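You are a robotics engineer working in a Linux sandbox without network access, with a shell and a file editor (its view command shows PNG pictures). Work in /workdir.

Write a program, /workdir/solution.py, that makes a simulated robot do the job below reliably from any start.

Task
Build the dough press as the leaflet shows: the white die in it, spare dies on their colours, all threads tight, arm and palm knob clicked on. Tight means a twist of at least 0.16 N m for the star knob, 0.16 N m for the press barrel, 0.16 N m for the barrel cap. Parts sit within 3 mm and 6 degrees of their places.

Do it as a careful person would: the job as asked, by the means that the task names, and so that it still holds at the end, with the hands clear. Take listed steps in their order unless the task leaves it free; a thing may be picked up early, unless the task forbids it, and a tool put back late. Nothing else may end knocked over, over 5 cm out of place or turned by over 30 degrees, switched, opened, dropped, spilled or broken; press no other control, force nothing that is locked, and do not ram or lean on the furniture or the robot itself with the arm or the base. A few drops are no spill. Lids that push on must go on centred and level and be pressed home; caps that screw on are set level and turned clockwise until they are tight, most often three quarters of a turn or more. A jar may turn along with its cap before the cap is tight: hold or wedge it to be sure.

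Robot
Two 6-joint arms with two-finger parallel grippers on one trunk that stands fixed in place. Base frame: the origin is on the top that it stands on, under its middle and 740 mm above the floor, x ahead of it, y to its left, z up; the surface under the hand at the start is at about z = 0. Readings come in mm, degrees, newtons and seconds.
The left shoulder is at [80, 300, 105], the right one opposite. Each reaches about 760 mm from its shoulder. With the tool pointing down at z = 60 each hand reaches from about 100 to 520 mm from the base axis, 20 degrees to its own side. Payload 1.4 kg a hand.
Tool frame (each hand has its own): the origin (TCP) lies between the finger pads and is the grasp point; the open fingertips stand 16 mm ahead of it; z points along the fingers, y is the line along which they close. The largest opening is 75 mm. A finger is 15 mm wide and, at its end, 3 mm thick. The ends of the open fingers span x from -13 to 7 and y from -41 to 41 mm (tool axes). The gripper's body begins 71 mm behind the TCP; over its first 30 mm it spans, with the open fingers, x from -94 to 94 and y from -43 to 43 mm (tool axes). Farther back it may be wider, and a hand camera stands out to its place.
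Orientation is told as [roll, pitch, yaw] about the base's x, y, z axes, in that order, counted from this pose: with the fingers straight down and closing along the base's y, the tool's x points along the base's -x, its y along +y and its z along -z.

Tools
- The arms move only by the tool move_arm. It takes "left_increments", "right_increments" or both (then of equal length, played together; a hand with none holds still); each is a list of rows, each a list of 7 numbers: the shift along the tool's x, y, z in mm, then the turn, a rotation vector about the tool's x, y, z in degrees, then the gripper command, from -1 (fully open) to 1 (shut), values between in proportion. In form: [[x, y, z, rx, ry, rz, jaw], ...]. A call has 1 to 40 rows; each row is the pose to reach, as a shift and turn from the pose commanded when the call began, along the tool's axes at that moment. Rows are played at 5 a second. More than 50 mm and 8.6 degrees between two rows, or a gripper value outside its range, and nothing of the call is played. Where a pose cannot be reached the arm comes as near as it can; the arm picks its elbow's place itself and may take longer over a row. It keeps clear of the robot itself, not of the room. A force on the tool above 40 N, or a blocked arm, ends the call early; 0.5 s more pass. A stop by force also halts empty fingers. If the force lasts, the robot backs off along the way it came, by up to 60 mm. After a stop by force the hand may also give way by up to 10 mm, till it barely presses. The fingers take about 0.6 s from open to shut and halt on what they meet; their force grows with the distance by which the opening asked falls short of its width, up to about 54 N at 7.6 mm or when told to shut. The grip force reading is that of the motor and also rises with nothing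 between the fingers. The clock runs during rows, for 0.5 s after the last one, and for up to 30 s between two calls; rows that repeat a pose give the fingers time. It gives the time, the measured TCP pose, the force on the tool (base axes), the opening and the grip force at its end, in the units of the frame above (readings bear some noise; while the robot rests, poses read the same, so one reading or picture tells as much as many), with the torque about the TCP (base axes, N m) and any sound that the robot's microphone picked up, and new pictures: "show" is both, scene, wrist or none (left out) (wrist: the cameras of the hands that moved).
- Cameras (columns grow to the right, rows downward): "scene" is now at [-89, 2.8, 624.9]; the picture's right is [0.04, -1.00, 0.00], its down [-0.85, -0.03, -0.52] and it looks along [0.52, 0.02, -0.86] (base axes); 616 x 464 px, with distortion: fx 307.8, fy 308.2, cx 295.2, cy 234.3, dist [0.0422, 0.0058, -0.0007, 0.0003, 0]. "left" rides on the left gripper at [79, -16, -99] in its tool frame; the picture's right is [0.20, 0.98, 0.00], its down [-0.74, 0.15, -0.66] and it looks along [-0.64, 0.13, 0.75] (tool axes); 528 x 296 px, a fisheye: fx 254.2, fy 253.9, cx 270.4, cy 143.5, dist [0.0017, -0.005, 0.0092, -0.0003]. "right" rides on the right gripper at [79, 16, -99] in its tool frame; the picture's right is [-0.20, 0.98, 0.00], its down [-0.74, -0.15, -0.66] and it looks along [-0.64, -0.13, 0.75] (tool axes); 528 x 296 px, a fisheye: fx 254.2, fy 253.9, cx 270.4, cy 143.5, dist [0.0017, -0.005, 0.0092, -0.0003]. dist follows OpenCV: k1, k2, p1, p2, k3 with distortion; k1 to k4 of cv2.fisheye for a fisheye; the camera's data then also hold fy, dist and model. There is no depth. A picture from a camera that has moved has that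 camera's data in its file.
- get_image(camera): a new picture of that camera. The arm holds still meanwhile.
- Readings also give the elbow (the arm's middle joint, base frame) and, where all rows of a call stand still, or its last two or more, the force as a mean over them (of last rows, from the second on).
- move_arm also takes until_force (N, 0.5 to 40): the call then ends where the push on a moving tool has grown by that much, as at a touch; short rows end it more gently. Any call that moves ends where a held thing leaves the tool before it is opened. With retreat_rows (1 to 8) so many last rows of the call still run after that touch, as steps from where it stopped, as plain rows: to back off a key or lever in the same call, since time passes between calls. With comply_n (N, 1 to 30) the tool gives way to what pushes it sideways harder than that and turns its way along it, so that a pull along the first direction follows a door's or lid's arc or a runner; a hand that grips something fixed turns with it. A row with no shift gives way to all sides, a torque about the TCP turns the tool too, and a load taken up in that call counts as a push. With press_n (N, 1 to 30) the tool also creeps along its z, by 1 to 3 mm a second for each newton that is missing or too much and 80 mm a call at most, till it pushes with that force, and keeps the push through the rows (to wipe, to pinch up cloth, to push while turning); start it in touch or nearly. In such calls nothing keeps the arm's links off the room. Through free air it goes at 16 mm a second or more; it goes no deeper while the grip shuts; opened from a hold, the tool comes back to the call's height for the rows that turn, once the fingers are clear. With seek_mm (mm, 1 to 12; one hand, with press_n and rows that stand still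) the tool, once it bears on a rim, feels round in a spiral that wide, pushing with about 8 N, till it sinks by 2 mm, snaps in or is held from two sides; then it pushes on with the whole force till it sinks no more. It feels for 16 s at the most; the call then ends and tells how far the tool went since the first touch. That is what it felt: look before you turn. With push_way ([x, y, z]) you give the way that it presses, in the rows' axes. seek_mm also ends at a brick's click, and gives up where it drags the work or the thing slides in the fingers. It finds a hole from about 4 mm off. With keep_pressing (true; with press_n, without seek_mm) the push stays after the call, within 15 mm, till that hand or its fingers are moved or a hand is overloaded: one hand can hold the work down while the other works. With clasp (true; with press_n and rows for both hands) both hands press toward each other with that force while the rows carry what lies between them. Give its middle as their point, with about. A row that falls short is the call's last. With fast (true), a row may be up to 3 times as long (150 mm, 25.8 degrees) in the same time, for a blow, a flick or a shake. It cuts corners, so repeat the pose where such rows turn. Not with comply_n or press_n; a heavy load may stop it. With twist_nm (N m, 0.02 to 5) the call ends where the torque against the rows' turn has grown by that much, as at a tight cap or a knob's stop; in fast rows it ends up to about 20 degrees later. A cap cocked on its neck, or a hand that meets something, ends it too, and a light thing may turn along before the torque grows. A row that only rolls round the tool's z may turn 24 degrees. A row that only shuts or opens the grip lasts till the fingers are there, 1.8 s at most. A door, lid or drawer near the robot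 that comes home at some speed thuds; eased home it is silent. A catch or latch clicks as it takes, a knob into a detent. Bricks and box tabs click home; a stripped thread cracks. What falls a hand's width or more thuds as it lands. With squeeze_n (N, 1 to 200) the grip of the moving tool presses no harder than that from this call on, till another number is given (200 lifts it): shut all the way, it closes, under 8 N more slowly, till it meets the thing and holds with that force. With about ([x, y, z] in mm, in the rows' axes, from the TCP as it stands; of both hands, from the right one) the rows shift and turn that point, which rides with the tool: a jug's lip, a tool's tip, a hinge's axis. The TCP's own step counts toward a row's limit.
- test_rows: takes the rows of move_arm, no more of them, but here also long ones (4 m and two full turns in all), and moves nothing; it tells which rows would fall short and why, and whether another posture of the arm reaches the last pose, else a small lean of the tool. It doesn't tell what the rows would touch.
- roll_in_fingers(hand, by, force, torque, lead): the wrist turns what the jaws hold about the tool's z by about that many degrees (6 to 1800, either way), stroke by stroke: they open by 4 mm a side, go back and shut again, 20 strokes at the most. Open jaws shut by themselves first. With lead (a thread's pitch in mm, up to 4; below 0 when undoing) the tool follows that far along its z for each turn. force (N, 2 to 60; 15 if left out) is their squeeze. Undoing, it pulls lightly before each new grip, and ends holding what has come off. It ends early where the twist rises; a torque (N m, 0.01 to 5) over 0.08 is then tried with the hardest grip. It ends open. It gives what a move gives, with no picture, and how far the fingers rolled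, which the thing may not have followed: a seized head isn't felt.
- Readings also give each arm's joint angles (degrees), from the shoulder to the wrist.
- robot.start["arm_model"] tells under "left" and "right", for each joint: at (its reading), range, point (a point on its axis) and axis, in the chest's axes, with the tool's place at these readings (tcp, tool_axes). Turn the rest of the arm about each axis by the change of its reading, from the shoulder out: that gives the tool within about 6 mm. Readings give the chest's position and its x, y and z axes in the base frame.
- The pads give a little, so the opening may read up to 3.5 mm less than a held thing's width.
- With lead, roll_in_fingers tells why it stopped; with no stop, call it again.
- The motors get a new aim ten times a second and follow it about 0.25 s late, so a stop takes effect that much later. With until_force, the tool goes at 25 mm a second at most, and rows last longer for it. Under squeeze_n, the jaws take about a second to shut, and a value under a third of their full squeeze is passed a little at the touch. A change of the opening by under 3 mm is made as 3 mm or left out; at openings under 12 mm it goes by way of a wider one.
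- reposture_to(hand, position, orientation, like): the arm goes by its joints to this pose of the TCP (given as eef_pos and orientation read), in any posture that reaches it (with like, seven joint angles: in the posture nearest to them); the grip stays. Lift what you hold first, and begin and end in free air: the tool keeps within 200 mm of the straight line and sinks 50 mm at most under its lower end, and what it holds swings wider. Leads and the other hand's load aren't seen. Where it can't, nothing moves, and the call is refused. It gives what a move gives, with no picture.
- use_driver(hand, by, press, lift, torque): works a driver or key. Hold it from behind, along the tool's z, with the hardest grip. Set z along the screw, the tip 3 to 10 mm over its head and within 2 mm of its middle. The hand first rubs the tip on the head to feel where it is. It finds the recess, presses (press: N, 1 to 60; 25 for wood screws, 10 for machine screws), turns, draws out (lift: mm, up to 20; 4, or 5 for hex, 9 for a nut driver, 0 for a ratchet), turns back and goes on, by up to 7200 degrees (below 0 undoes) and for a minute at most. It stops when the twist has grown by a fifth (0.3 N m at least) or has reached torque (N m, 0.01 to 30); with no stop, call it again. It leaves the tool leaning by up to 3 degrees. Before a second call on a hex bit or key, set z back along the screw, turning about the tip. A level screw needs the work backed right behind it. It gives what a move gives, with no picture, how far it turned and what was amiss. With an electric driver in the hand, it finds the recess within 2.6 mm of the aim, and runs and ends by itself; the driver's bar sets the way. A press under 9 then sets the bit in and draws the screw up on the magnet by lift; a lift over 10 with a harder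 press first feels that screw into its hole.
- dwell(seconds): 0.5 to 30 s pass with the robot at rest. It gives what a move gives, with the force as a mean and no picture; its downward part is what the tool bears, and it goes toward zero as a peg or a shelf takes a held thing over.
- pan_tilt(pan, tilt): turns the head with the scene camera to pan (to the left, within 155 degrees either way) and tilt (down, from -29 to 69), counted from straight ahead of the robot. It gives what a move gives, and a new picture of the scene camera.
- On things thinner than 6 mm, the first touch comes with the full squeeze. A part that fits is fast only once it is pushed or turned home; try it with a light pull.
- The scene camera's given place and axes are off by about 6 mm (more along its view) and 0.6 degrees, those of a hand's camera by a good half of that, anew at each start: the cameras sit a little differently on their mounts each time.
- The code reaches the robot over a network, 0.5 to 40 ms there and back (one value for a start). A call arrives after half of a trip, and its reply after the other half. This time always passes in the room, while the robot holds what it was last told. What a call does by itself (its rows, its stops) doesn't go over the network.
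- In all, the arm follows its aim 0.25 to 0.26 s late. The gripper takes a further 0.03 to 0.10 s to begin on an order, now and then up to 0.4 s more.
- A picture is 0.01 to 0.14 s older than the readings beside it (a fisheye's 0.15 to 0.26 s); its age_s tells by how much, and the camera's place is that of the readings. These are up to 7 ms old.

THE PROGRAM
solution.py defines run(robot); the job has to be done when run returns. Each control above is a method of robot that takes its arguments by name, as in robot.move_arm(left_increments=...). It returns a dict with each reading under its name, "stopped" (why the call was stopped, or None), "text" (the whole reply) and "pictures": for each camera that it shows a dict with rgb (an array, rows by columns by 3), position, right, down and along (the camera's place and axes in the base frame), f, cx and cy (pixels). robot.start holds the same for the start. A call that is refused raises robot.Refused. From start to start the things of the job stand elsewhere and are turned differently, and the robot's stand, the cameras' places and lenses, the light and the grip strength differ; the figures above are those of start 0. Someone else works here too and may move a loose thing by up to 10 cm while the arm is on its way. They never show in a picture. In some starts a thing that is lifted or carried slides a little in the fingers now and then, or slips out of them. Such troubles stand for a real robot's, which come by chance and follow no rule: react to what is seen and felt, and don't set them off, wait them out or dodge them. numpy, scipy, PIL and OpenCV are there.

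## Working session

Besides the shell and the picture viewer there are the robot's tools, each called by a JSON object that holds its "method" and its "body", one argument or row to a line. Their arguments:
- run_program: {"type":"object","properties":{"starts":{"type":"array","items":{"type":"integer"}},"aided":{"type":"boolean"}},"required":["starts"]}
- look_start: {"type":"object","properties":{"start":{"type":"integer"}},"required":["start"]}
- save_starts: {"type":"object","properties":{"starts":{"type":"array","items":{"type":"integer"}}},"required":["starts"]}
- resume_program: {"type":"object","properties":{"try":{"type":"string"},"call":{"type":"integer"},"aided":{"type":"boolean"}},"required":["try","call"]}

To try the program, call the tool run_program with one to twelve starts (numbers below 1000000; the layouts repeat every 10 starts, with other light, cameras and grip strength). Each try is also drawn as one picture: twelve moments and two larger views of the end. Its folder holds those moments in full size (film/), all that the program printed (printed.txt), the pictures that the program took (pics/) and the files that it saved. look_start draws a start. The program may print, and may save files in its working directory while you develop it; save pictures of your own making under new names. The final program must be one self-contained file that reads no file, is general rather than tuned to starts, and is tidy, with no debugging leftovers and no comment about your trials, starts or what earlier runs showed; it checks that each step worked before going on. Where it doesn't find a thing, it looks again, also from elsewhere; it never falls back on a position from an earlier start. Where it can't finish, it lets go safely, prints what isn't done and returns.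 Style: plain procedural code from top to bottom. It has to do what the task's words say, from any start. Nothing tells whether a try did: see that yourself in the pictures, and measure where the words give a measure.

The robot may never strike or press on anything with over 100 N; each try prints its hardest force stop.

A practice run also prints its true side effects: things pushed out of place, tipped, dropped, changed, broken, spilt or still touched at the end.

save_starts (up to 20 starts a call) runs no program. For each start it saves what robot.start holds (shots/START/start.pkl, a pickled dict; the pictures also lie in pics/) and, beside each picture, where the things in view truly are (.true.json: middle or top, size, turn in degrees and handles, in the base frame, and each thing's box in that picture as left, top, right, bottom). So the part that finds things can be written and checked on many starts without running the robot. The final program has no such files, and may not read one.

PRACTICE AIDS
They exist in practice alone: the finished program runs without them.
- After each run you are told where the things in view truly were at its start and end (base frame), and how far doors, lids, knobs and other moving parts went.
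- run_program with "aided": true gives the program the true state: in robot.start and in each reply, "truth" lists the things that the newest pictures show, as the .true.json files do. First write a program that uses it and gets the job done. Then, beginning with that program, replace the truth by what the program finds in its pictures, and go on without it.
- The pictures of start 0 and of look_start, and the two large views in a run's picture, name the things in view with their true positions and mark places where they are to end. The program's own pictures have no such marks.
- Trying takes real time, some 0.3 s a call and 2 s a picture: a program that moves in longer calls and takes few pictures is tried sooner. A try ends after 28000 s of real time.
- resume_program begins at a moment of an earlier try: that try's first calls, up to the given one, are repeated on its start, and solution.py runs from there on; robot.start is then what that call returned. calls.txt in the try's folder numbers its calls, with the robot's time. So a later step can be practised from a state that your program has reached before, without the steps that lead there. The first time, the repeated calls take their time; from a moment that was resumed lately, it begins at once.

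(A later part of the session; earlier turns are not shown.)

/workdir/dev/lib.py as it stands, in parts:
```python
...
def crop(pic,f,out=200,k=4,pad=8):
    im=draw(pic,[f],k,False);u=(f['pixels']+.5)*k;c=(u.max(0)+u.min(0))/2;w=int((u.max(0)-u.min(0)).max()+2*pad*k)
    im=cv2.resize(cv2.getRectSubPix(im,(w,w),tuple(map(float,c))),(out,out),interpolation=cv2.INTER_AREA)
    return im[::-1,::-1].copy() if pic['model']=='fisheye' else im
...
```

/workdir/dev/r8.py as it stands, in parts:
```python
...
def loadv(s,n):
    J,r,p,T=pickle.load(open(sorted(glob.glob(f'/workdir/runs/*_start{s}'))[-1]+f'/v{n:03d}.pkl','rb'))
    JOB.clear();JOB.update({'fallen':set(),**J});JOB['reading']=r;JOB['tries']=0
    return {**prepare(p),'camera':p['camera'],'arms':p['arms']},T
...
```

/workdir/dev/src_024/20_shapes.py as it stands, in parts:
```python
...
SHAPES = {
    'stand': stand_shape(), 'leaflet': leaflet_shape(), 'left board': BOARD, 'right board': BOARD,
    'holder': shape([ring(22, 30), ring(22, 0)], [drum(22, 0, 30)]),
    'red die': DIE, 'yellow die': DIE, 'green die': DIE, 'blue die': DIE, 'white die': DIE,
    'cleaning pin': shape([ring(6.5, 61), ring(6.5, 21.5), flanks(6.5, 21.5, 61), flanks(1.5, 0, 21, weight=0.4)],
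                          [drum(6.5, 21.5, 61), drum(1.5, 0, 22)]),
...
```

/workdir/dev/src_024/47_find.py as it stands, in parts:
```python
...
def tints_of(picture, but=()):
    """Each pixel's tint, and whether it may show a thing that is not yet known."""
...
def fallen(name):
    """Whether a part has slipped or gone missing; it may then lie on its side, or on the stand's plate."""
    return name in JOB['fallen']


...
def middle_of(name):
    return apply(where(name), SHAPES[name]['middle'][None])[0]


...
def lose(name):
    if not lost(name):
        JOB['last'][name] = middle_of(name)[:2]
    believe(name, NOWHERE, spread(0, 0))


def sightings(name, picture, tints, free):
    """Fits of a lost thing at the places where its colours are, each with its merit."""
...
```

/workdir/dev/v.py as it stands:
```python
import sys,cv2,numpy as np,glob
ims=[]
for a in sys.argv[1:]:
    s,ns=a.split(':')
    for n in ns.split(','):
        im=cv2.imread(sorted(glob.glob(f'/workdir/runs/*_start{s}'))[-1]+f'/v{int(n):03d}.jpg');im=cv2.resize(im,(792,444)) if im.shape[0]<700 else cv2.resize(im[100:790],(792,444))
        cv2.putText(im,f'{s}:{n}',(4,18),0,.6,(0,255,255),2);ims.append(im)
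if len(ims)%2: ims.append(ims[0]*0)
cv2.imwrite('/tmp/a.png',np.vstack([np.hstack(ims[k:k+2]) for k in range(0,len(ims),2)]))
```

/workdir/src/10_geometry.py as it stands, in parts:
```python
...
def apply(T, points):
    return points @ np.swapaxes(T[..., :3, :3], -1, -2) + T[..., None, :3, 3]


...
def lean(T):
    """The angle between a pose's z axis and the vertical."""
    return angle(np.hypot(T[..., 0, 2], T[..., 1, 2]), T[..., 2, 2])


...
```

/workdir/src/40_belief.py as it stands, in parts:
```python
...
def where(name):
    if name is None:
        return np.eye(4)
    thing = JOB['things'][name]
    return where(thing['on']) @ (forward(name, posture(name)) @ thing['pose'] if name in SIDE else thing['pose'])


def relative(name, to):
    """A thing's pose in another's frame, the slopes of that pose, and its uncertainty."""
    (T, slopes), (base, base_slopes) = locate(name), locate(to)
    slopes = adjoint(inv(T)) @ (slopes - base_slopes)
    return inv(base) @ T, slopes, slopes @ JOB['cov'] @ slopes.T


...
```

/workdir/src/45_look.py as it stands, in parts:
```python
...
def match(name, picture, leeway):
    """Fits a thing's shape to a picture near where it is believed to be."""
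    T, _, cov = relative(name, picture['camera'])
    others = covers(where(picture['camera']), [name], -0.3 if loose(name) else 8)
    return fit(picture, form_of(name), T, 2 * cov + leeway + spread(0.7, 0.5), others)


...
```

```bash
cd /workdir/dev; python3 v.py 255:488,470,473,479,490,495; cd ../runs/027_start255; grep -n "barrel" log.txt | grep "spot\|SCAN" | cut -c1-220 | head -30; ls v4[5-9]*.jpg
```

```text
12:[5 11s] SCAN scene camera {'red die': [-0.0, -4.0], 'yellow die': [1.0, -4.0], 'green die': [-1.0, -4.0], 'blue die': [1.0, -6.0], 'cleaning pin': [1.0, -3.0], 'drip cup': [-88.0, -137.0], 'press arm': [-2.0, -3.0], '
162:[47 100s] SCAN scene camera {'press arm': None, 'barrel cap': None}
1351:[447 815s] SCAN right camera {'barrel': [23.0, 1.0]}
1364:[452 831s] spot barrel left  False m 0.39 n 100 s 1.3 d [ 0. -0.  0.  0.  0. -0.] err [23.   1.2 -3.9] tilt 93/93
1365:[452 831s] SCAN left camera {'barrel': [-6.0, -1.0]}
1372:[455 846s] SCAN right camera {'barrel': [23.0, 1.0]}
1381:[458 861s] spot barrel right False m 0.51 n 221 s 2.6 d [ 0.  0.  0. -0.  0.  0.] err [22.5  0.8 -2.1] tilt 88/93
1382:[458 861s] SCAN right camera {'barrel': [27.0, 3.0]}
1388:[460 872s] SCAN right camera {'barrel': [25.0, 2.0]}
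1416:[470 890s] spot barrel left  False m 0.23 n 173 s 6.2 d [-0.  0. -0. -0. -0. -0.] err [25.1  2.1 -4.8] tilt 97/93
1417:[470 890s] SCAN left camera {'barrel': [-6.0, -1.0]}
1424:[473 903s] SCAN right camera {'barrel': None}
1440:[479 919s] spot barrel left  True m 0.80 n 208 s 0.1 d [-1.   0.5 -0.5  0.  -0.1  0. ] err [-5.9 -0.3 -1.2] tilt 93/93
1469:[490 940s] SCAN right camera {'barrel': [23.0, 2.0]}
1482:[495 956s] spot barrel left  False m 0.41 n 97 s 1.0 d [ 0. -0. -0. -0.  0.  0.] err [23.   1.8 -3.1] tilt 93/93
1483:[495 956s] SCAN left camera {'barrel': [-5.0, -1.0]}
1490:[498 970s] SCAN right camera {'barrel': [22.0, -3.0]}
1499:[501 985s] spot barrel right False m 0.49 n 221 s 2.8 d [ 0.  0.  0. -0.  0.  0.] err [22.2 -3.1 -1.3] tilt 88/93
1500:[501 985s] SCAN right camera {'barrel': [26.0, 3.0]}
1506:[503 996s] SCAN right camera {'barrel': [23.0, 2.0]}
1525:[510 1013s] spot barrel left  True m 0.84 n 84 s 18.3 d [ -0.7   2.7 -29.   -0.7   1.4  -0.4] err [-3.9  1.2 -3.2] tilt 94/93
1527:[512 1015s] spot barrel left  True m 0.76 n 142 s 3.3 d [-0.2 -1.5  0.2  0.  -0.4 -0. ] err [-4.   0.1 -2.5] tilt 93/93
1557:[524 1038s] SCAN right camera {'barrel': None}
1570:[529 1056s] spot barrel left  True m 0.79 n 179 s 0.2 d [-0.8  0.3 -0.2  0.   0.6  0. ] err [-3.9  0.1 -2.5] tilt 94/93
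1618:[547 1093s] SCAN right camera {'barrel': [13.0, 10.0]}
1628:[551 1112s] spot barrel left  True m 0.78 n 170 s 1.5 d [  2.4  -6.8 -19.5  -0.5   1.2  -0. ] err [-4.5 -0.7 -3. ] tilt 94/93
1630:[553 1114s] spot barrel left  True m 0.79 n 223 s 2.5 d [-0.2 -0.8  0.4  0.1 -0.5 -0. ] err [-4.2 -1.1 -2.5] tilt 94/93
v452.jpg
v455.jpg
v458.jpg
v460.jpg
v470.jpg
v473.jpg
v479.jpg
v487.jpg
v488.jpg
v490.jpg
v495.jpg
v498.jpg
```

View /tmp/a.png

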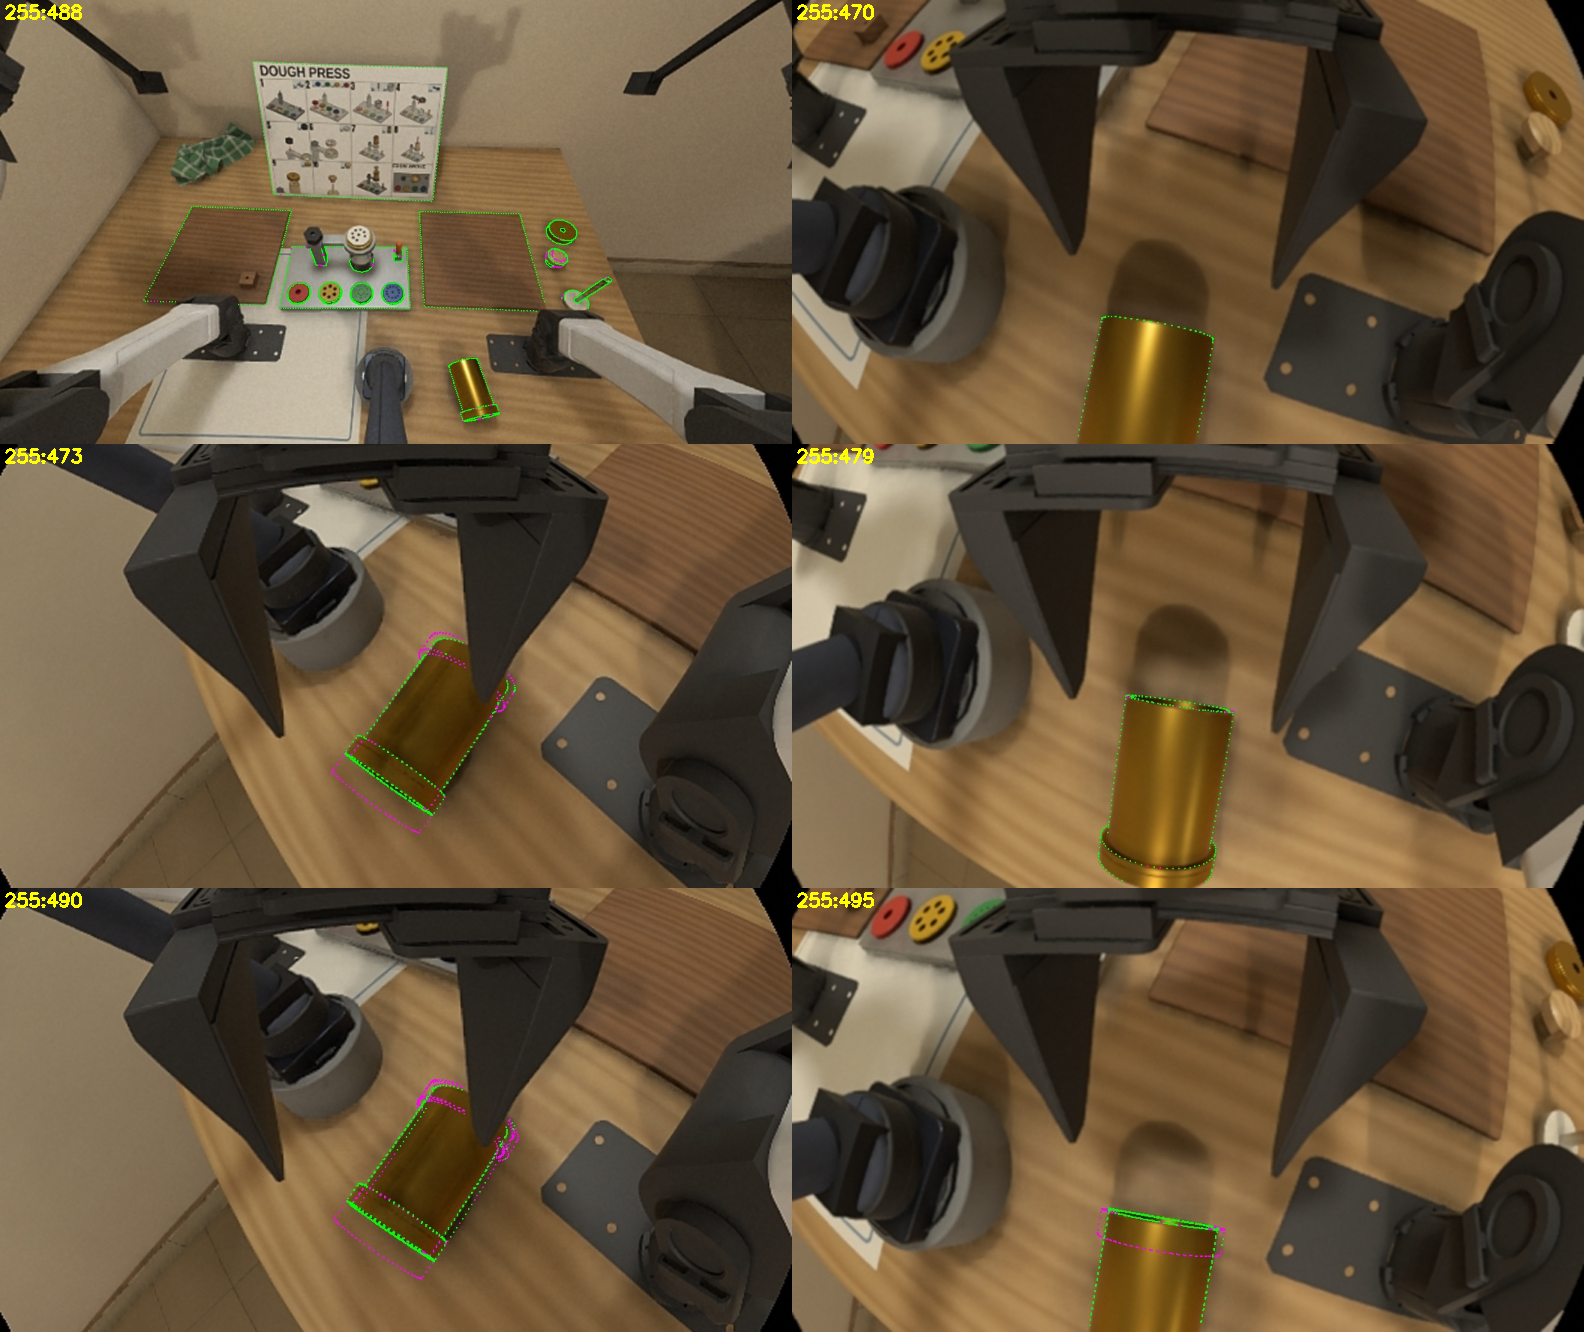

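```bash
cd /workdir; grep -n "barrel\|plunger" src/20_shapes.py; cat > dev/r12.py <<'E'
from r8 import *
import lib
s,n,name=int(sys.argv[1]),int(sys.argv[2]),sys.argv[3]
pic,T=loadv(s,n);t=T[name];print(t)
print('belief',middle_of(name),lean(where(name)),'sd',np.sqrt(np.diag(relative(name,pic['camera'])[2])))
f=match(name,pic,0);print('match',f and (f['match'],f['amount'],f['strain'],apply(where(pic['camera'])@f['pose'],SHAPES[name]['middle'][None])[0]))
lose(name)
F=sightings(name,pic,*tints_of(pic,['stand']*fallen(name)))
eye=where(pic['camera']);ims=[]
for f in sorted(F,key=lambda f:-f['merit'])[:8]:
    P=eye@f['pose'];print('%.2f m %.2f n %d'%(f['merit'],f['match'],f['amount']),apply(P,SHAPES[name]['middle'][None])[0],P[:3,2])
    ims.append(crop(pic,f,380))
while len(ims)%4: ims.append(ims[0]*0)
cv2.imwrite('/tmp/a.png',np.vstack([np.hstack(ims[k:k+4]) for k in range(0,len(ims),4)]))
E
cd dev; OMP_NUM_THREADS=1 python3 r12.py 255 490 barrel
```

```text
148:    'barrel': shape([ring(30, 0), ring(27.9, 0, weight=0.5), ring(30, 12), flanks(30, 0, 12), flanks(26.5, 12, 85),
151:    'plunger': shape([ring(23, 10), ring(23, 0, weight=0.5), flanks(23, 0, 10), flanks(4.9, 10, 115), ring(4.9, 115), ring(4.9, 10)],
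153:    'barrel cap': shape([ring(30.2, 16), ring(5.45, 16), ring(30.2, 0, weight=0.6), flanks(30.2, 0, 16)],
{'name': 'press barrel', 'centre': [-8.0, -152.0, 29.0], 'size': [60.0, 60.0, 85.0], 'yaw': 13.0, 'tilt': 93, 'foot_top_z': [-3.0, 61.0], 'n': 490}
belief [ -13.68 -152.5    27.78] 93.49017824698483 sd [1.88 2.98 2.06 0.57 0.51 8.62]
match (np.float64(0.308093096272736), np.float64(156.5), np.float64(12.41936003583188), array([  -2.94, -153.88,   25.59]))
0.76 m 0.83 n 201 [  15.43 -149.9    24.45] [ 0.98  0.21 -0.06]
0.74 m 0.80 n 201 [  15.39 -149.98   24.62] [ 0.98  0.21 -0.05]
0.70 m 0.76 n 201 [  15.21 -150.1    24.86] [ 0.98  0.2  -0.05]
0.59 m 0.66 n 203 [  14.93 -150.32   25.14] [-0.98 -0.2   0.03]
0.42 m 0.49 n 196 [  26.86 -147.9    24.69] [ 0.97  0.21 -0.07]
0.38 m 0.52 n 149 [   3.68 -152.5    25.24] [ 0.98  0.19 -0.01]
0.38 m 0.52 n 150 [   3.66 -152.55   25.35] [ 0.98  0.19 -0.01]
0.38 m 0.52 n 150 [   3.65 -152.53   25.29] [ 0.98  0.19 -0.01]
```

View /tmp/a.png

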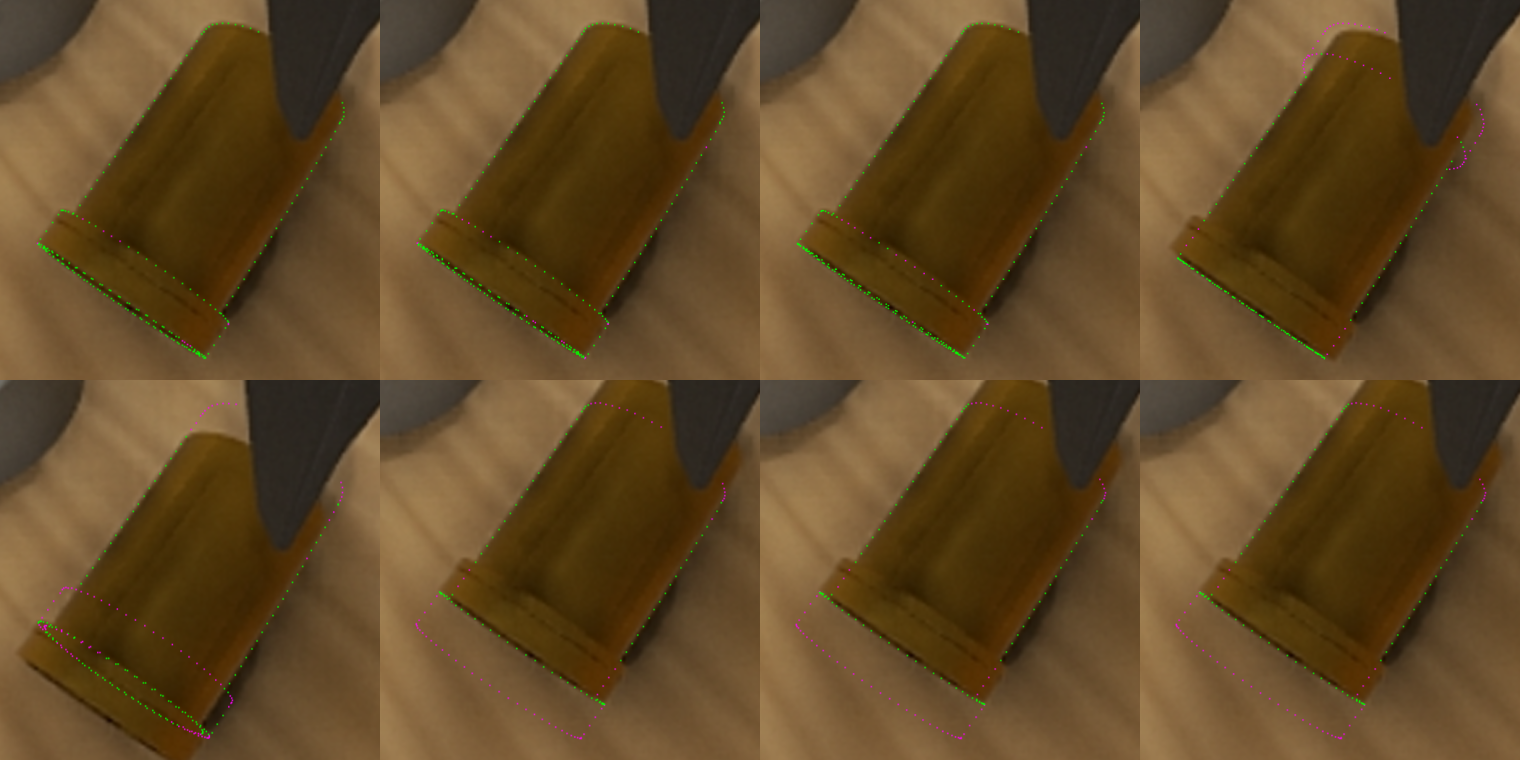

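```bash
cd /workdir/runs/027_start255; sed -n 1,75p log.txt | cut -c1-260
```

```text
[0 0s] spot left left  True m 0.86 n 96 s 1.4 d [-4.3  2.9  0.7  0.1 -0.  -0.2] 
[0 0s] spot right right True m 0.94 n 96 s 0.6 d [-1.9  1.9  2.1 -0.2  0.1 -0. ] 
[0 0s] SCAN scene camera {'stand': array([235. ,  87.2,  64.3])}
[0 0s] SCAN scene camera {'leaflet': array([502.6,  96.6, 132.6]), 'left board': array([259.1, 370.9,   8. ]), 'right board': array([ 266.9, -205.1,    8. ])}
[0 0s] >> survey
[1 3s]    repo l 0  [397.2 293.6 116.6] e [ 1. 25. 76. 79. 89.  1.] F [0.4, -1.0, -0.3] [-0.01, 0.0, -0.02] op 75.0 
[2 6s]    move l 10 {'fast': True} [343.8 301.5 514.8] e [ -0. -36.  94.  16.  90.  -0.] F [-0.1, -1.7, 4.5] [-0.01, 0.11, -0.08] op 75.0 
[3 7s]    repo r 0  [ 398.  -293.3  124.7] e [ 1. 25. 74. 81. 89.  1.] F [0.2, 0.5, 0.5] [0.0, 0.0, 0.03] op 75.0 
[4 9s]    move r 10 {'fast': True} [ 344.9 -302.8  513.4] e [ -0. -36.  95.  16.  90.  -0.] F [0.2, 3.1, 3.8] [-0.01, 0.17, 0.01] op 75.0 
[5 11s]    pan_ r 0 {'pan': 25.0, 'tilt': 58.0} [ 345.  -301.   514.7] e [ -0. -36.  95.  16.  90.  -0.] F [0.4, 1.0, 4.3] [0.02, 0.14, 0.06] op 75.0 
[5 11s] spot stand scene True m 0.78 n 862 s 1.7 d [-0.7  0.5 -0.6 -0.   0.   0.1] err [-1.5 -2.4 -0.1] tilt 0/0
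[5 11s] SCAN scene camera {'red die': [-0.0, -4.0], 'yellow die': [1.0, -4.0], 'green die': [-1.0, -4.0], 'blue die': [1.0, -6.0], 'cleaning pin': [1.0, -3.0], 'drip cup': [-88.0, -137.0], 'press arm': [-2.0, -3.0], 'star knob': [-2.0, -2.0], 'white die': [-0.
[6 27s]    pan_ r 0 {'pan': 1.914547068903266, 'tilt': 57.0} [ 345.7 -301.7  513.4] e [ -0. -36.  95.  16.  90.  -0.] F [0.1, 1.6, 3.9] [0.04, 0.11, -0.01] op 75.0 
[6 27s] spot stand scene True m 0.79 n 863 s 0.7 d [-0.1  0.1 -0.2 -0.   0.  -0. ] err [ 0.3 -2.1 -0. ] tilt 0/0
[6 27s] SCAN scene camera {'drip cup': [1.0, -7.0]}
[6 27s] << survey 
[6 27s] >> calibrate right
[6 27s] >> watch right . . . 260
[7 33s]    move r 14 {'fast': True} [234.1 -53.2 141.3] e [40. 15. 88. 79. 67. 13.] F [-5.2, -4.1, -4.0] [0.01, -0.11, 0.06] op 75.0 
[7 33s] << watch right . . . 260 True
[8 33s] spot stand right True m 0.86 n 782 s 12.6 d [ -8.2 -36.2   9.5   0.1   2.9   2.2] err [25.4  2.8 -0. ] tilt 0/0
[8 33s] spot right board right True m 0.63 n 40 s 1.9 d [ 0.1 -0.2 -1.5  0.3  0.1 -0. ] err [-6.4  0.4 -0. ] tilt 0/0
[8 33s] >> watch right . . right camera 200
[9 37s]    move r 10 {'fast': True} [116.1 134.3  78.7] e [ 97.  21.  92.  49. 125.  71.] F [-0.4, 0.7, 2.3] [-0.11, 0.08, 0.05] op 75.0 
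[9 37s] << watch right . . right camera 200 True
[10 37s] spot stand right True m 0.81 n 771 s 10.9 d [-2.5 16.9  7.5  1.2 -2.6 -0.8] err [23.5 -2.1  0.1] tilt 0/0
[10 37s] spot right board right True m 0.62 n 61 s 0.8 d [ 0.4  0.4 -0.8  0.   0.   0. ] err [-13.2  -4.4  -0.1] tilt 0/0
[10 37s] << calibrate right 
[10 37s] >> calibrate left
[11 41s]    move r 16 {'fast': True} [ 362.7 -294.8  516.6] e [  2. -35.  94.  14.  90.  -2.] F [-0.1, 2.9, 4.5] [0.05, 0.14, -0.04] op 75.0 
[11 41s] >> watch left . . . 260
[12 45s]    move l 14 {'fast': True} [164.5 174.3 133.1] e [ 44. -29. 123.  74.  96.  52.] F [1.8, 1.6, 2.5] [-0.15, -0.01, -0.09] op 75.0 
[12 45s] << watch left . . . 260 True
[13 45s] spot stand left  False m 0.84 n 497 s 23.4 d [-0.  0.  0.  0.  0.  0.] err [23.4 -2.   0.1] tilt 0/0
[13 45s] TROUBLE ('left',) the left hand does not see the stand where it was
[13 45s] >> withdraw left
[14 46s]    move l 1 {'fast': False} [164.8 174.1 133.7] e [ 44. -29. 123.  74.  96.  52.] F [-0.2, 1.7, 0.0] [-0.04, -0.02, 0.0] op 75.0 
[15 46s]    move l 1 {'fast': False, 'squeeze_n': 200} [164.6 174.2 133.4] e [ 44. -29. 123.  74.  96.  52.] F [0.3, 0.2, -0.4] [-0.03, 0.03, 0.0] op 75.0 
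[16 49s]    move l 11 {'fast': True} [344.4 302.  514.4] e [ -0. -36.  95.  16.  90.   1.] F [-0.7, -1.3, -3.9] [-0.08, 0.13, 0.07] op 75.0 
[16 49s] << withdraw left 
[16 49s] >> withdraw right
[16 49s] << withdraw right 
[16 49s] >> withdraw left
[16 49s] << withdraw left 
[16 49s] >> withdraw right
[16 49s] << withdraw right 
[16 49s] >> survey
[17 51s]    pan_ r 0 {'pan': 25.0, 'tilt': 58.0} [ 363.4 -294.1  515.6] e [  1. -35.  94.  13.  89.  -2.] F [0.4, 0.8, 3.6] [0.06, 0.08, -0.04] op 75.0 
[17 51s] spot stand scene False m 0.23 n 862 s 2.1 d [ 0.  0.  0.  0. -0. -0.] err [23.4 -2.   0.1] tilt 0/0
[17 51s] SCAN scene camera {'stand': [-7.0, -7.0]}
[18 55s]    pan_ r 0 {'pan': 1.6365092588322447, 'tilt': 57.0} [ 363.7 -294.2  515.3] e [  1. -35.  94.  13.  89.  -2.] F [0.3, 1.9, 3.5] [0.04, 0.16, -0.03] op 75.0 
[18 55s] spot stand scene True m 0.79 n 864 s 3.7 d [-1.7  0.5  0.  -0.   0.  -0. ] err [-4.2 -5.7 -0. ] tilt 0/0
[18 55s] << survey 
[18 55s] >> calibrate left
[18 55s] >> watch left . . . 260
[19 60s]    move l 14 {'fast': True} [139.6 156.7 132.4] e [ 56. -30. 123.  78. 100.  75.] F [1.6, 0.3, 3.0] [-0.14, 0.02, -0.06] op 75.0 
[19 60s] << watch left . . . 260 True
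[20 60s] spot stand left  True m 0.82 n 623 s 0.3 d [-12.2  -0.3  -4.7  -2.2   0.5   1.7] err [-4.1 -5.7 -0. ] tilt 0/0
[20 60s] spot left board left  True m 0.93 n 78 s 0.6 d [-0.9 -0.1  0.   0.1  0.1  0.3] err [ -0.2 -10.9  -0.1] tilt 0/0
[20 60s] >> watch left . . left camera 200
[21 65s]    move l 13 {'fast': True} [194.8  99.2 104.7] e [ 58. -32. 137.  46.  82. -69.] F [0.0, -4.1, 3.6] [0.04, 0.11, 0.04] op 75.0 
[21 65s] << watch left . . left camera 200 True
[22 65s] spot stand left  True m 0.79 n 636 s 1.5 d [ 0.3  4.1  0.9  0.6  0.2 -0.2] err [-4.3 -4.9  0. ] tilt 0/0
[22 65s] spot left board left  None  d [-0.  0.  0.  0.  0.  0.] err [-1.3 -9.9 -0.1] tilt 0/0
[22 65s] << calibrate left 
[23 65s] spot stand scene True m 0.80 n 523 s 0.9 d [-0.3  0.2 -0.1 -0.   0.  -0. ] err [-3.9 -4.8 -0. ] tilt 0/0
[23 65s] SCAN scene camera {'yellow die': None}
[23 65s] >> fit_part red die
[23 65s] SNAP red die
[23 65s] >> plan red die
[23 65s] >> meets_body left red die .
[24 65s]   test every row is in reach
[24 65s] << meets_body left red die . False
[24 65s] << plan red die ('left', 0, 46, None)
[24 65s] >> grasp red die left .
```

```bash
cd /workdir/dev; cat r10.py
```

```text
# replays the start of a run (survey + calibration pictures) with the present belief code
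from r8 import *
def replay(s,upto):
    d=sorted(glob.glob(f'/workdir/runs/*_start{s}'))[-1];first=True
    for f in sorted(glob.glob(d+'/v*.pkl'))[:upto]:
        J,r,p,T=pickle.load(open(f,'rb'));cam=p['camera'].split()[0]
        if first:
            JOB.clear();st=pickle.load(open(glob.glob(f'/workdir/shots/{100+s%10}/start.pkl')[0],'rb'))
            pics={c:dict(json.load(open(d+f'/pics/000_{c}.json')),rgb=cv2.imread(d+f'/pics/000_{c}.png')[...,::-1].copy()) for c in ('left','right','scene')}
            for c in pics: pics[c]={**{k:v for k,v in st['pictures'][c].items()},**pics[c]}
            JOB['reading']=dict(r,pictures=pics);start_belief()
            for h in SIDE: spot(h,take_in(h,pics[h]))
            pic=take_in('scene',pics['scene'])
            for names in (FIXTURES[:1],FIXTURES): scan(pic,names)
            first=False;continue
        JOB['reading']=r
        for h in SIDE:
            for k in ('motors','command','push'): JOB[h][k]=J[h][k]
        pic=take_in(cam,{k:v for k,v in p.items() if k not in('arms','camera')})
        if cam=='scene': look_over(pic);continue
        t=time.time();f_=match('stand',pic,0);ok=spot('stand',pic);b=spot(cam+' board',pic,least=.6) if ok else None
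        print(s,f[-7:-4],cam,ok,b,'m %.2f s %.1f'%(f_['match'],f_['strain']) if f_ else None,JOB[cam]['bends'][:6].round(1),untwist(where(cam+' foot'))[:3].round(0),'%.1fs'%(time.time()-t))
if __name__=='__main__':
    for s in map(int,sys.argv[2:]): replay(s,int(sys.argv[1]))
```

```bash
cd /workdir/runs/027_start255; awk -F'[][ ]' '$2>=440' log.txt | grep "test \|plan barrel\|TROUBLE\|out of reach" | cut -c1-250 | awk '{print}' | head -60
```

```text
[447 815s] >> plan barrel
[448 815s]   test right hand would fall short: row 23, 24, 25, 26, 27 (row 23: the arm would meet the robot's body; short by 31.0 mm and 0.0 degrees; no clear posture reaches the last pose from here; it does with the t
[449 815s]   test left hand would fall short: row 22, 23, 24, 25, 26, 27 (row 22: the arm would meet the other arm; short by 53.0 mm and 13.0 degrees; another posture of the arm reaches the last pose)
[449 815s] << plan barrel ('left', 62, 53, None)
[455 846s] >> plan barrel
[456 846s]   test every row is in reach
[456 846s] << plan barrel ('right', 75, 53, '(227.0 -123.0 38.9 | 14.8 -55.3 yaw 105.0)')
[460 872s] >> plan barrel
[461 872s]   test right hand would fall short: row 23, 24, 25, 26, 27 (row 23: the arm would meet the robot's body; short by 41.0 mm and 0.0 degrees; no clear posture reaches the last pose from here; it does with the t
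[462 872s]   test right hand would fall short: row 23, 24, 25, 26, 27 (row 23: the arm would meet the robot's body; short by 37.0 mm and 0.0 degrees; no clear posture reaches the last pose from here; it does with the t
[463 872s]   test left hand would fall short: row 25, 26 (row 25: the arm would meet the robot's body; short by 5.0 mm and 0.0 degrees; another posture of the arm reaches the last pose)
[464 872s]   test left hand would fall short: row 23, 25, 26 (row 23: the arm would meet the robot's body; short by 13.0 mm and 0.0 degrees; another posture of the arm reaches the last pose)
[465 872s]   test right hand would fall short: row 23, 24, 25, 26 (row 23: the arm would meet the robot's body; short by 29.0 mm and 0.0 degrees; another posture of the arm reaches the last pose)
[466 872s]   test right hand would fall short: row 23, 24, 25, 26 (row 23: the arm would meet the robot's body; short by 28.0 mm and 0.0 degrees; another posture of the arm reaches the last pose)
[467 872s]   test left hand would fall short: row 21, 22, 23, 25, 26 (row 21: the arm would meet the other arm; short by 4.0 mm and 1.0 degrees; another posture of the arm reaches the last pose)
[467 872s] << plan barrel ('left', 75, 53, None)
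[473 903s] >> plan barrel
[474 903s]   test right hand would fall short: row 23, 24, 25, 26, 27 (row 23: the arm would meet the robot's body; short by 54.0 mm and 0.0 degrees; no clear posture reaches the last pose from here; it does with the t
[475 903s]   test right hand would fall short: row 23, 24, 25, 26, 27 (row 23: the arm would meet the robot's body; short by 48.0 mm and 0.0 degrees; no clear posture reaches the last pose from here; it does with the t
[476 903s]   test left hand would fall short: row 22, 23, 24, 25, 26, 27 (row 22: the arm would meet the other arm; short by 45.0 mm and 15.0 degrees; no clear posture reaches the last pose from here; it does with the 
[476 903s] << plan barrel ('left', 50, 53, None)
[481 922s]    move l 9 {'fast': False} [   7. -147.   51.] e [76. 41. 83. 59. 43. 89.] F [0.6, -0.8, 2.2] [0.04, -0.13, -0.05] op 75.0 left hand out of reach, approached as far as the arm can: row 5 (row 5: the arm would meet the robot's body; short 
[481 922s] TROUBLE ('barrel',) the left arm stopped: a pose was out of reach
[490 940s] >> plan barrel
[491 940s]   test right hand would fall short: row 23, 24, 25, 26, 27 (row 23: the arm would meet the robot's body; short by 31.0 mm and 0.0 degrees; no clear posture reaches the last pose from here; it does with the t
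[492 940s]   test left hand would fall short: row 22, 23, 24, 25, 26, 27 (row 22: the arm would meet the other arm; short by 55.0 mm and 13.0 degrees; another posture of the arm reaches the last pose)
[492 940s] << plan barrel ('left', 62, 53, None)
[498 970s] >> plan barrel
[499 970s]   test every row is in reach
[499 970s] << plan barrel ('right', 75, 53, '(227.0 -123.0 38.9 | 14.8 -55.3 yaw 105.0)')
[503 996s] >> plan barrel
[504 996s]   test right hand would fall short: row 23, 24, 25, 26, 27 (row 23: the arm would meet the robot's body; short by 31.0 mm and 0.0 degrees; no clear posture reaches the last pose from here; it does with the t
[505 996s]   test left hand would fall short: row 26 (row 26: the arm would meet the robot's body; short by 9.0 mm and 0.0 degrees; another posture of the arm reaches the last pose)
[506 996s]   test right hand would fall short: row 23, 24, 25, 26, 27 (row 23: the arm would meet the robot's body; short by 36.0 mm and 0.0 degrees; another posture of the arm reaches the last pose)
[507 996s]   test left hand would fall short: row 22, 23, 25, 26 (row 22: the arm would meet the other arm; short by 35.0 mm and 9.0 degrees; another posture of the arm reaches the last pose)
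[507 996s] << plan barrel ('left', 62, 53, None)
[515 1020s]    move l 4 {'fast': False} [  -3.9 -149.1   38.5] e [81. 36. 87. 54. 56. 95.] F [0.8, -1.0, 3.6] [0.03, 0.07, 0.0] op 74.9 left hand out of reach, approached as far as the arm can: row 1 (row 1: the arm would meet the robot's body; short
[515 1020s] TROUBLE ('barrel',) the left arm stopped: a pose was out of reach
[524 1038s] >> plan barrel
[525 1038s]   test right hand would fall short: row 23, 24, 25, 26, 27 (row 23: the arm would meet the robot's body; short by 46.0 mm and 0.0 degrees; no clear posture reaches the last pose from here; it does with the t
[526 1038s]   test left hand would fall short: row 21, 22, 23, 24, 25, 26, 27 (row 21: the arm would meet the other arm; short by 16.0 mm and 4.0 degrees; another posture of the arm reaches the last pose)
[526 1038s] << plan barrel ('left', 50, 53, None)
[531 1059s]    move l 8 {'fast': False} [  10.9 -146.    34.9] e [75. 40. 89. 51. 43. 89.] F [0.1, 0.9, 2.6] [0.01, -0.13, 0.0] op 75.0 left hand out of reach, approached as far as the arm can: row 6 (row 6: the arm would meet the robot's body; short
[531 1059s] TROUBLE ('barrel',) the left arm stopped: a pose was out of reach
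[545 1089s] TROUBLE ('right',) the right hand does not see the stand where it was
[547 1093s] >> plan barrel
[548 1093s]   test every row is in reach
[548 1093s] << plan barrel ('left', 50, 53, None)
[555 1117s]    move l 9 {'fast': False} [   6.  -147.2   46.5] e [76. 40. 86. 56. 43. 89.] F [0.6, -0.2, 2.1] [0.02, 0.08, -0.02] op 75.0 left hand out of reach, approached as far as the arm can: row 5 (row 5: the arm would meet the robot's body; sho
[555 1117s] TROUBLE ('barrel',) the left arm stopped: a pose was out of reach
RuntimeError: the left arm stopped: a pose was out of reach
```

```bash
cd /workdir/runs/027_start256; awk -F'[][ ]' '$2>=470 && $2<=626' log.txt | grep -v "agree\|spot stand\|spot press\|move l" | cut -c1-230 | grep "swing\|STUDY\|TROUBLE\|>> \|plan\|spot" | head -110
```

```text
[472 870s]       swing -135 short 0.4 [-1.3 -1.5  6.6] h 3.3 tq [0.0, 0.15, 0.04] grip 19.2 
[478 891s]       swing -135 short 10.6 [-0.6 -1.4  0.7] h 2.5 tq [0.3, 0.11, -0.08] grip 21.0 STOP
[481 894s]       swing -2 short 0.2 [-0.1 -1.   0.9] h 2.6 tq [0.06, -0.07, 0.14] grip 53.5 
[482 895s]       swing -2 short 0.5 [-0.2 -0.9  1.1] h 2.6 tq [0.0, 0.03, 0.09] grip 52.9 
[483 896s]       swing -2 short -0.2 [-0.2 -0.4  0.8] h 2.6 tq [0.19, 0.1, 0.12] grip 53.4 
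[484 898s]       swing -2 short -0.0 [-0.1 -0.2  0.6] h 2.6 tq [0.06, 0.37, 0.12] grip 52.8 
[485 899s]       swing -2 short 0.0 [-0.1 -0.1  0.5] h 2.6 tq [-0.04, 0.34, 0.08] grip 53.5 
[486 900s]       swing -2 short 0.3 [-0.7 -0.7  0.3] h 2.6 tq [-0.09, 0.32, 0.05] grip 53.0 
[495 926s]       swing -135 short 0.1 [-1.6 -1.7 -0.3] h 1.8 tq [-0.05, 0.19, 0.02] grip 20.8 
[503 950s]       swing -135 short 0.1 [-1.5 -1.5 -2.5] h 1.1 tq [0.05, 0.16, 0.05] grip 20.0 
[510 972s]       swing -135 short 0.1 [-2.6 -1.2 -1.8] h 0.3 tq [-0.09, 0.21, 0.07] grip 20.6 
[518 995s]       swing -135 short -0.1 [-1.5 -1.5 -4.2] h 0.0 tq [-0.03, 0.24, 0.0] grip 20.1 
[525 1016s]       swing -135 short 18.8 [ 0.6 -1.6  0.5] h 0.0 tq [0.05, 0.14, -0.09] grip 21.5 STOP
[528 1019s]       swing -2 short 0.2 [-0.  -1.2  1.3] h 0.0 tq [0.05, -0.33, 0.11] grip 53.3 
[529 1020s]       swing -2 short 0.1 [-0.2 -1.2  1.3] h 0.0 tq [-0.01, 0.01, 0.15] grip 53.1 
[530 1021s]       swing -2 short -0.2 [-0.3 -1.   1.1] h 0.0 tq [0.08, 0.29, 0.11] grip 53.0 
[531 1022s]       swing -2 short 0.0 [ 0.1 -0.8  1. ] h 0.0 tq [0.01, 0.3, 0.14] grip 52.8 
[532 1024s]       swing -2 short 0.1 [ 0.4 -0.7  0.8] h 0.0 tq [0.1, 0.42, 0.12] grip 52.6 
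[533 1025s]       swing -2 short -0.4 [ 0.1 -0.8  0.4] h 0.0 tq [0.16, 0.17, 0.1] grip 53.3 
[541 1045s]       swing -135 short -0.4 [-0.3 -3.  -4.6] h 0.0 tq [0.05, 0.09, 0.03] grip 21.2 
[547 1065s]       swing -135 short 21.5 [ 3.4 -1.7 -1.5] h 0.0 tq [0.16, 0.06, -0.12] grip 20.1 STOP
[550 1068s]       swing -2 short -0.4 [ 2.2 -2.1 -0.8] h 0.0 tq [0.03, 0.05, 0.12] grip 52.7 
[551 1069s]       swing -2 short -0.2 [ 1.8 -2.1 -0.9] h 0.0 tq [-0.12, -0.05, 0.13] grip 52.6 
[552 1070s]       swing -2 short 0.2 [ 1.9 -1.9 -1. ] h 0.0 tq [-0.26, 0.12, 0.13] grip 52.6 
[553 1071s]       swing -2 short -0.6 [ 1.6 -2.1 -1.4] h 0.0 tq [-0.29, -0.03, 0.11] grip 52.6 
[554 1072s]       swing -2 short -0.0 [ 1.6 -2.  -1.3] h 0.0 tq [-0.29, 0.16, 0.12] grip 52.6 
[555 1073s]       swing -2 short -0.0 [ 1.6 -2.  -1.1] h 0.0 tq [-0.39, -0.03, 0.16] grip 52.1 
[563 1093s]       swing -135 short 27.7 [ 0.4 -1.6 -2.2] h 0.0 tq [0.13, 0.16, -0.11] grip 21.3 STOP
[566 1096s]       swing -2 short 0.9 [-0.9 -0.9 -1.7] h 0.0 tq [-0.07, 0.05, 0.13] grip 52.6 
[567 1097s]       swing -2 short -0.4 [-0.9 -0.8 -1.6] h 0.0 tq [0.1, 0.28, 0.11] grip 52.5 
[568 1098s]       swing -2 short -0.5 [-0.7 -0.7 -1.7] h 0.0 tq [0.3, 0.2, 0.12] grip 52.9 
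[569 1099s]       swing -2 short -0.2 [-0.9 -0.6 -2. ] h 0.0 tq [0.21, 0.33, 0.15] grip 53.2 
[570 1100s]       swing -2 short -0.1 [-0.8 -0.5 -2. ] h 0.0 tq [0.25, 0.42, 0.14] grip 53.0 
[571 1102s]       swing -2 short -0.4 [-0.7 -0.3 -2.2] h 0.0 tq [0.52, 0.28, 0.1] grip 53.0 
[575 1108s] TROUBLE ('barrel',) the barrel does not get tight
[575 1108s] >> withdraw left
[575 1108s] >> withdraw right
[578 1113s] >> withdraw left
[578 1113s] >> withdraw right
[578 1113s] >> survey
[580 1117s] >> fit_part barrel
[580 1117s] >> take_hold_again barrel
[580 1117s] >> grasp barrel left .
[582 1121s] spot barrel left  True m 0.71 n 220 s 1.3 d [ 0.2 -1.5 -1.9 -0.2  1.5 -0. ] err [ 0.7 -1.1 -1.7] tilt 2/0
[590 1130s] spot barrel left  True m 0.70 n 153 s 0.7 d [ 0.   0.4  0.9  0.1 -1.4 -0.2] 
[590 1130s] spot barrel right None  d [ 0. -0.  0. -0.  0. -0.] err [ 0.6 -0.6 -0.5] tilt 0/0
[590 1130s] spot barrel left  True m 0.69 n 152 s 0.2 d [-0.1  0.4  1.   0.2 -1.5 -0.3] 
[590 1130s] spot barrel right None  d [-0.  0.  0. -0.  0. -0.] err [ 0.4 -0.5 -0.5] tilt 0/0
[590 1130s] spot barrel left  True m 0.70 n 152 s 0.1 d [-0.1  0.4  1.   0.1 -1.5 -0.5] 
[590 1130s] spot barrel right None  d [ 0. -0. -0. -0.  0. -0.] err [ 0.4 -0.5 -0.5] tilt 0/0
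[590 1130s]   == STUDY barrel [ 0.6  1.  -0.6] tilt [-0.1  0.3] sd [0.55, 0.29, 0.4] barrel c=[331.0, 57.0, 150.0] yaw -44.0 tilt 0 (call 590)
[592 1135s]       swing -90 short 40.5 [-0.8  1.4 -0.9] h 0.0 tq [-0.03, -0.11, -0.18] grip 22.3 STOP
[595 1138s]       swing -2 short 1.4 [ 0.6  1.5 -0.4] h -0.2 tq [-0.43, -0.12, 0.38] grip 52.7 
[596 1139s]       swing -2 short 2.7 [ 0.1  2.  -0.4] h -0.2 tq [-0.23, -0.66, 1.08] grip 52.7 
[600 1145s] >> watch right . . left camera
[603 1148s] spot barrel left  True m 0.68 n 185 s 1.9 d [-0.   0.9 -0.9 -0.3 -0.   0.1] 
[603 1148s] spot barrel right True m 0.82 n 138 s 1.2 d [ 0.  -0.5  0.2  0.4 -0.  -0. ] err [ 0.8  0.6 -0.6] tilt 0/0
[603 1148s] spot barrel left  True m 0.68 n 184 s 0.3 d [ 0.3  1.8 -1.5 -0.2 -0.1  0. ] 
[603 1148s] spot barrel right True m 0.82 n 138 s 2.5 d [-0.3 -1.7  1.1  0.4  0.   0. ] err [ 0.9  0.7 -0.7] tilt 0/0
[603 1148s]   == STUDY barrel [-0.1  0.2 -0.7] tilt [-0.1  0. ] sd [0.32, 0.3, 0.32] barrel c=[331.0, 57.0, 150.0] yaw -89.0 tilt 0 (call 603)
[603 1148s] >> check_seat barrel left
[605 1148s] spot barrel left  True m 0.68 n 190 s 2.8 d [ 0.   0.2 -0.3 -0.6  0.3 -0. ] 
[605 1148s] spot barrel right True m 0.81 n 138 s 1.0 d [ 0.  -0.1  0.   0.3 -0.   0. ] err [ 1.2  0.1 -0.7] tilt 0/0
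[605 1148s] spot barrel left  True m 0.69 n 184 s 0.2 d [ 0.5  1.3 -1.1  0.1 -0.1  0. ] 
[605 1148s] spot barrel right True m 0.81 n 138 s 1.3 d [-0.3 -1.2  0.9  0.   0.   0. ] err [ 1.   0.3 -0.8] tilt 0/0
[605 1148s]   == STUDY barrel [-0.1  0.2 -0.6] tilt [0.1 0.2] sd [0.28, 0.27, 0.26] barrel c=[331.0, 57.0, 150.0] yaw -89.0 tilt 0 (call 605)
[606 1148s] >> fit_part plunger
[606 1148s] >> plan plunger
[606 1148s] >> meets_body right plunger .
[607 1148s] << plan plunger ('right', 50, 9.8, None)
[607 1148s] >> grasp plunger right .
[610 1159s] spot plunger right True m 0.84 n 67 s 1.7 d [-0.7 -4.4 -2.2  0.   0.1  0.1] err [ 0.1 -5.1 -1.8] tilt 0/0
[612 1160s] spot plunger right True m 0.86 n 69 s 0.7 d [-0.5  0.2 -0.4 -0.   0.2  0. ] err [-0.1 -4.9 -1.9] tilt 0/0
[619 1169s] >> line_up plunger right
[620 1172s] TROUBLE ('plunger',) the plunger slipped out of the fingers
[620 1172s] >> withdraw left
[620 1172s] >> withdraw right
[624 1177s] >> withdraw left
[624 1177s] >> withdraw right
[624 1177s] >> survey
[626 1188s] >> fit_part plunger
[626 1188s] >> look_closely plunger
[626 1188s] >> watch right . .
```

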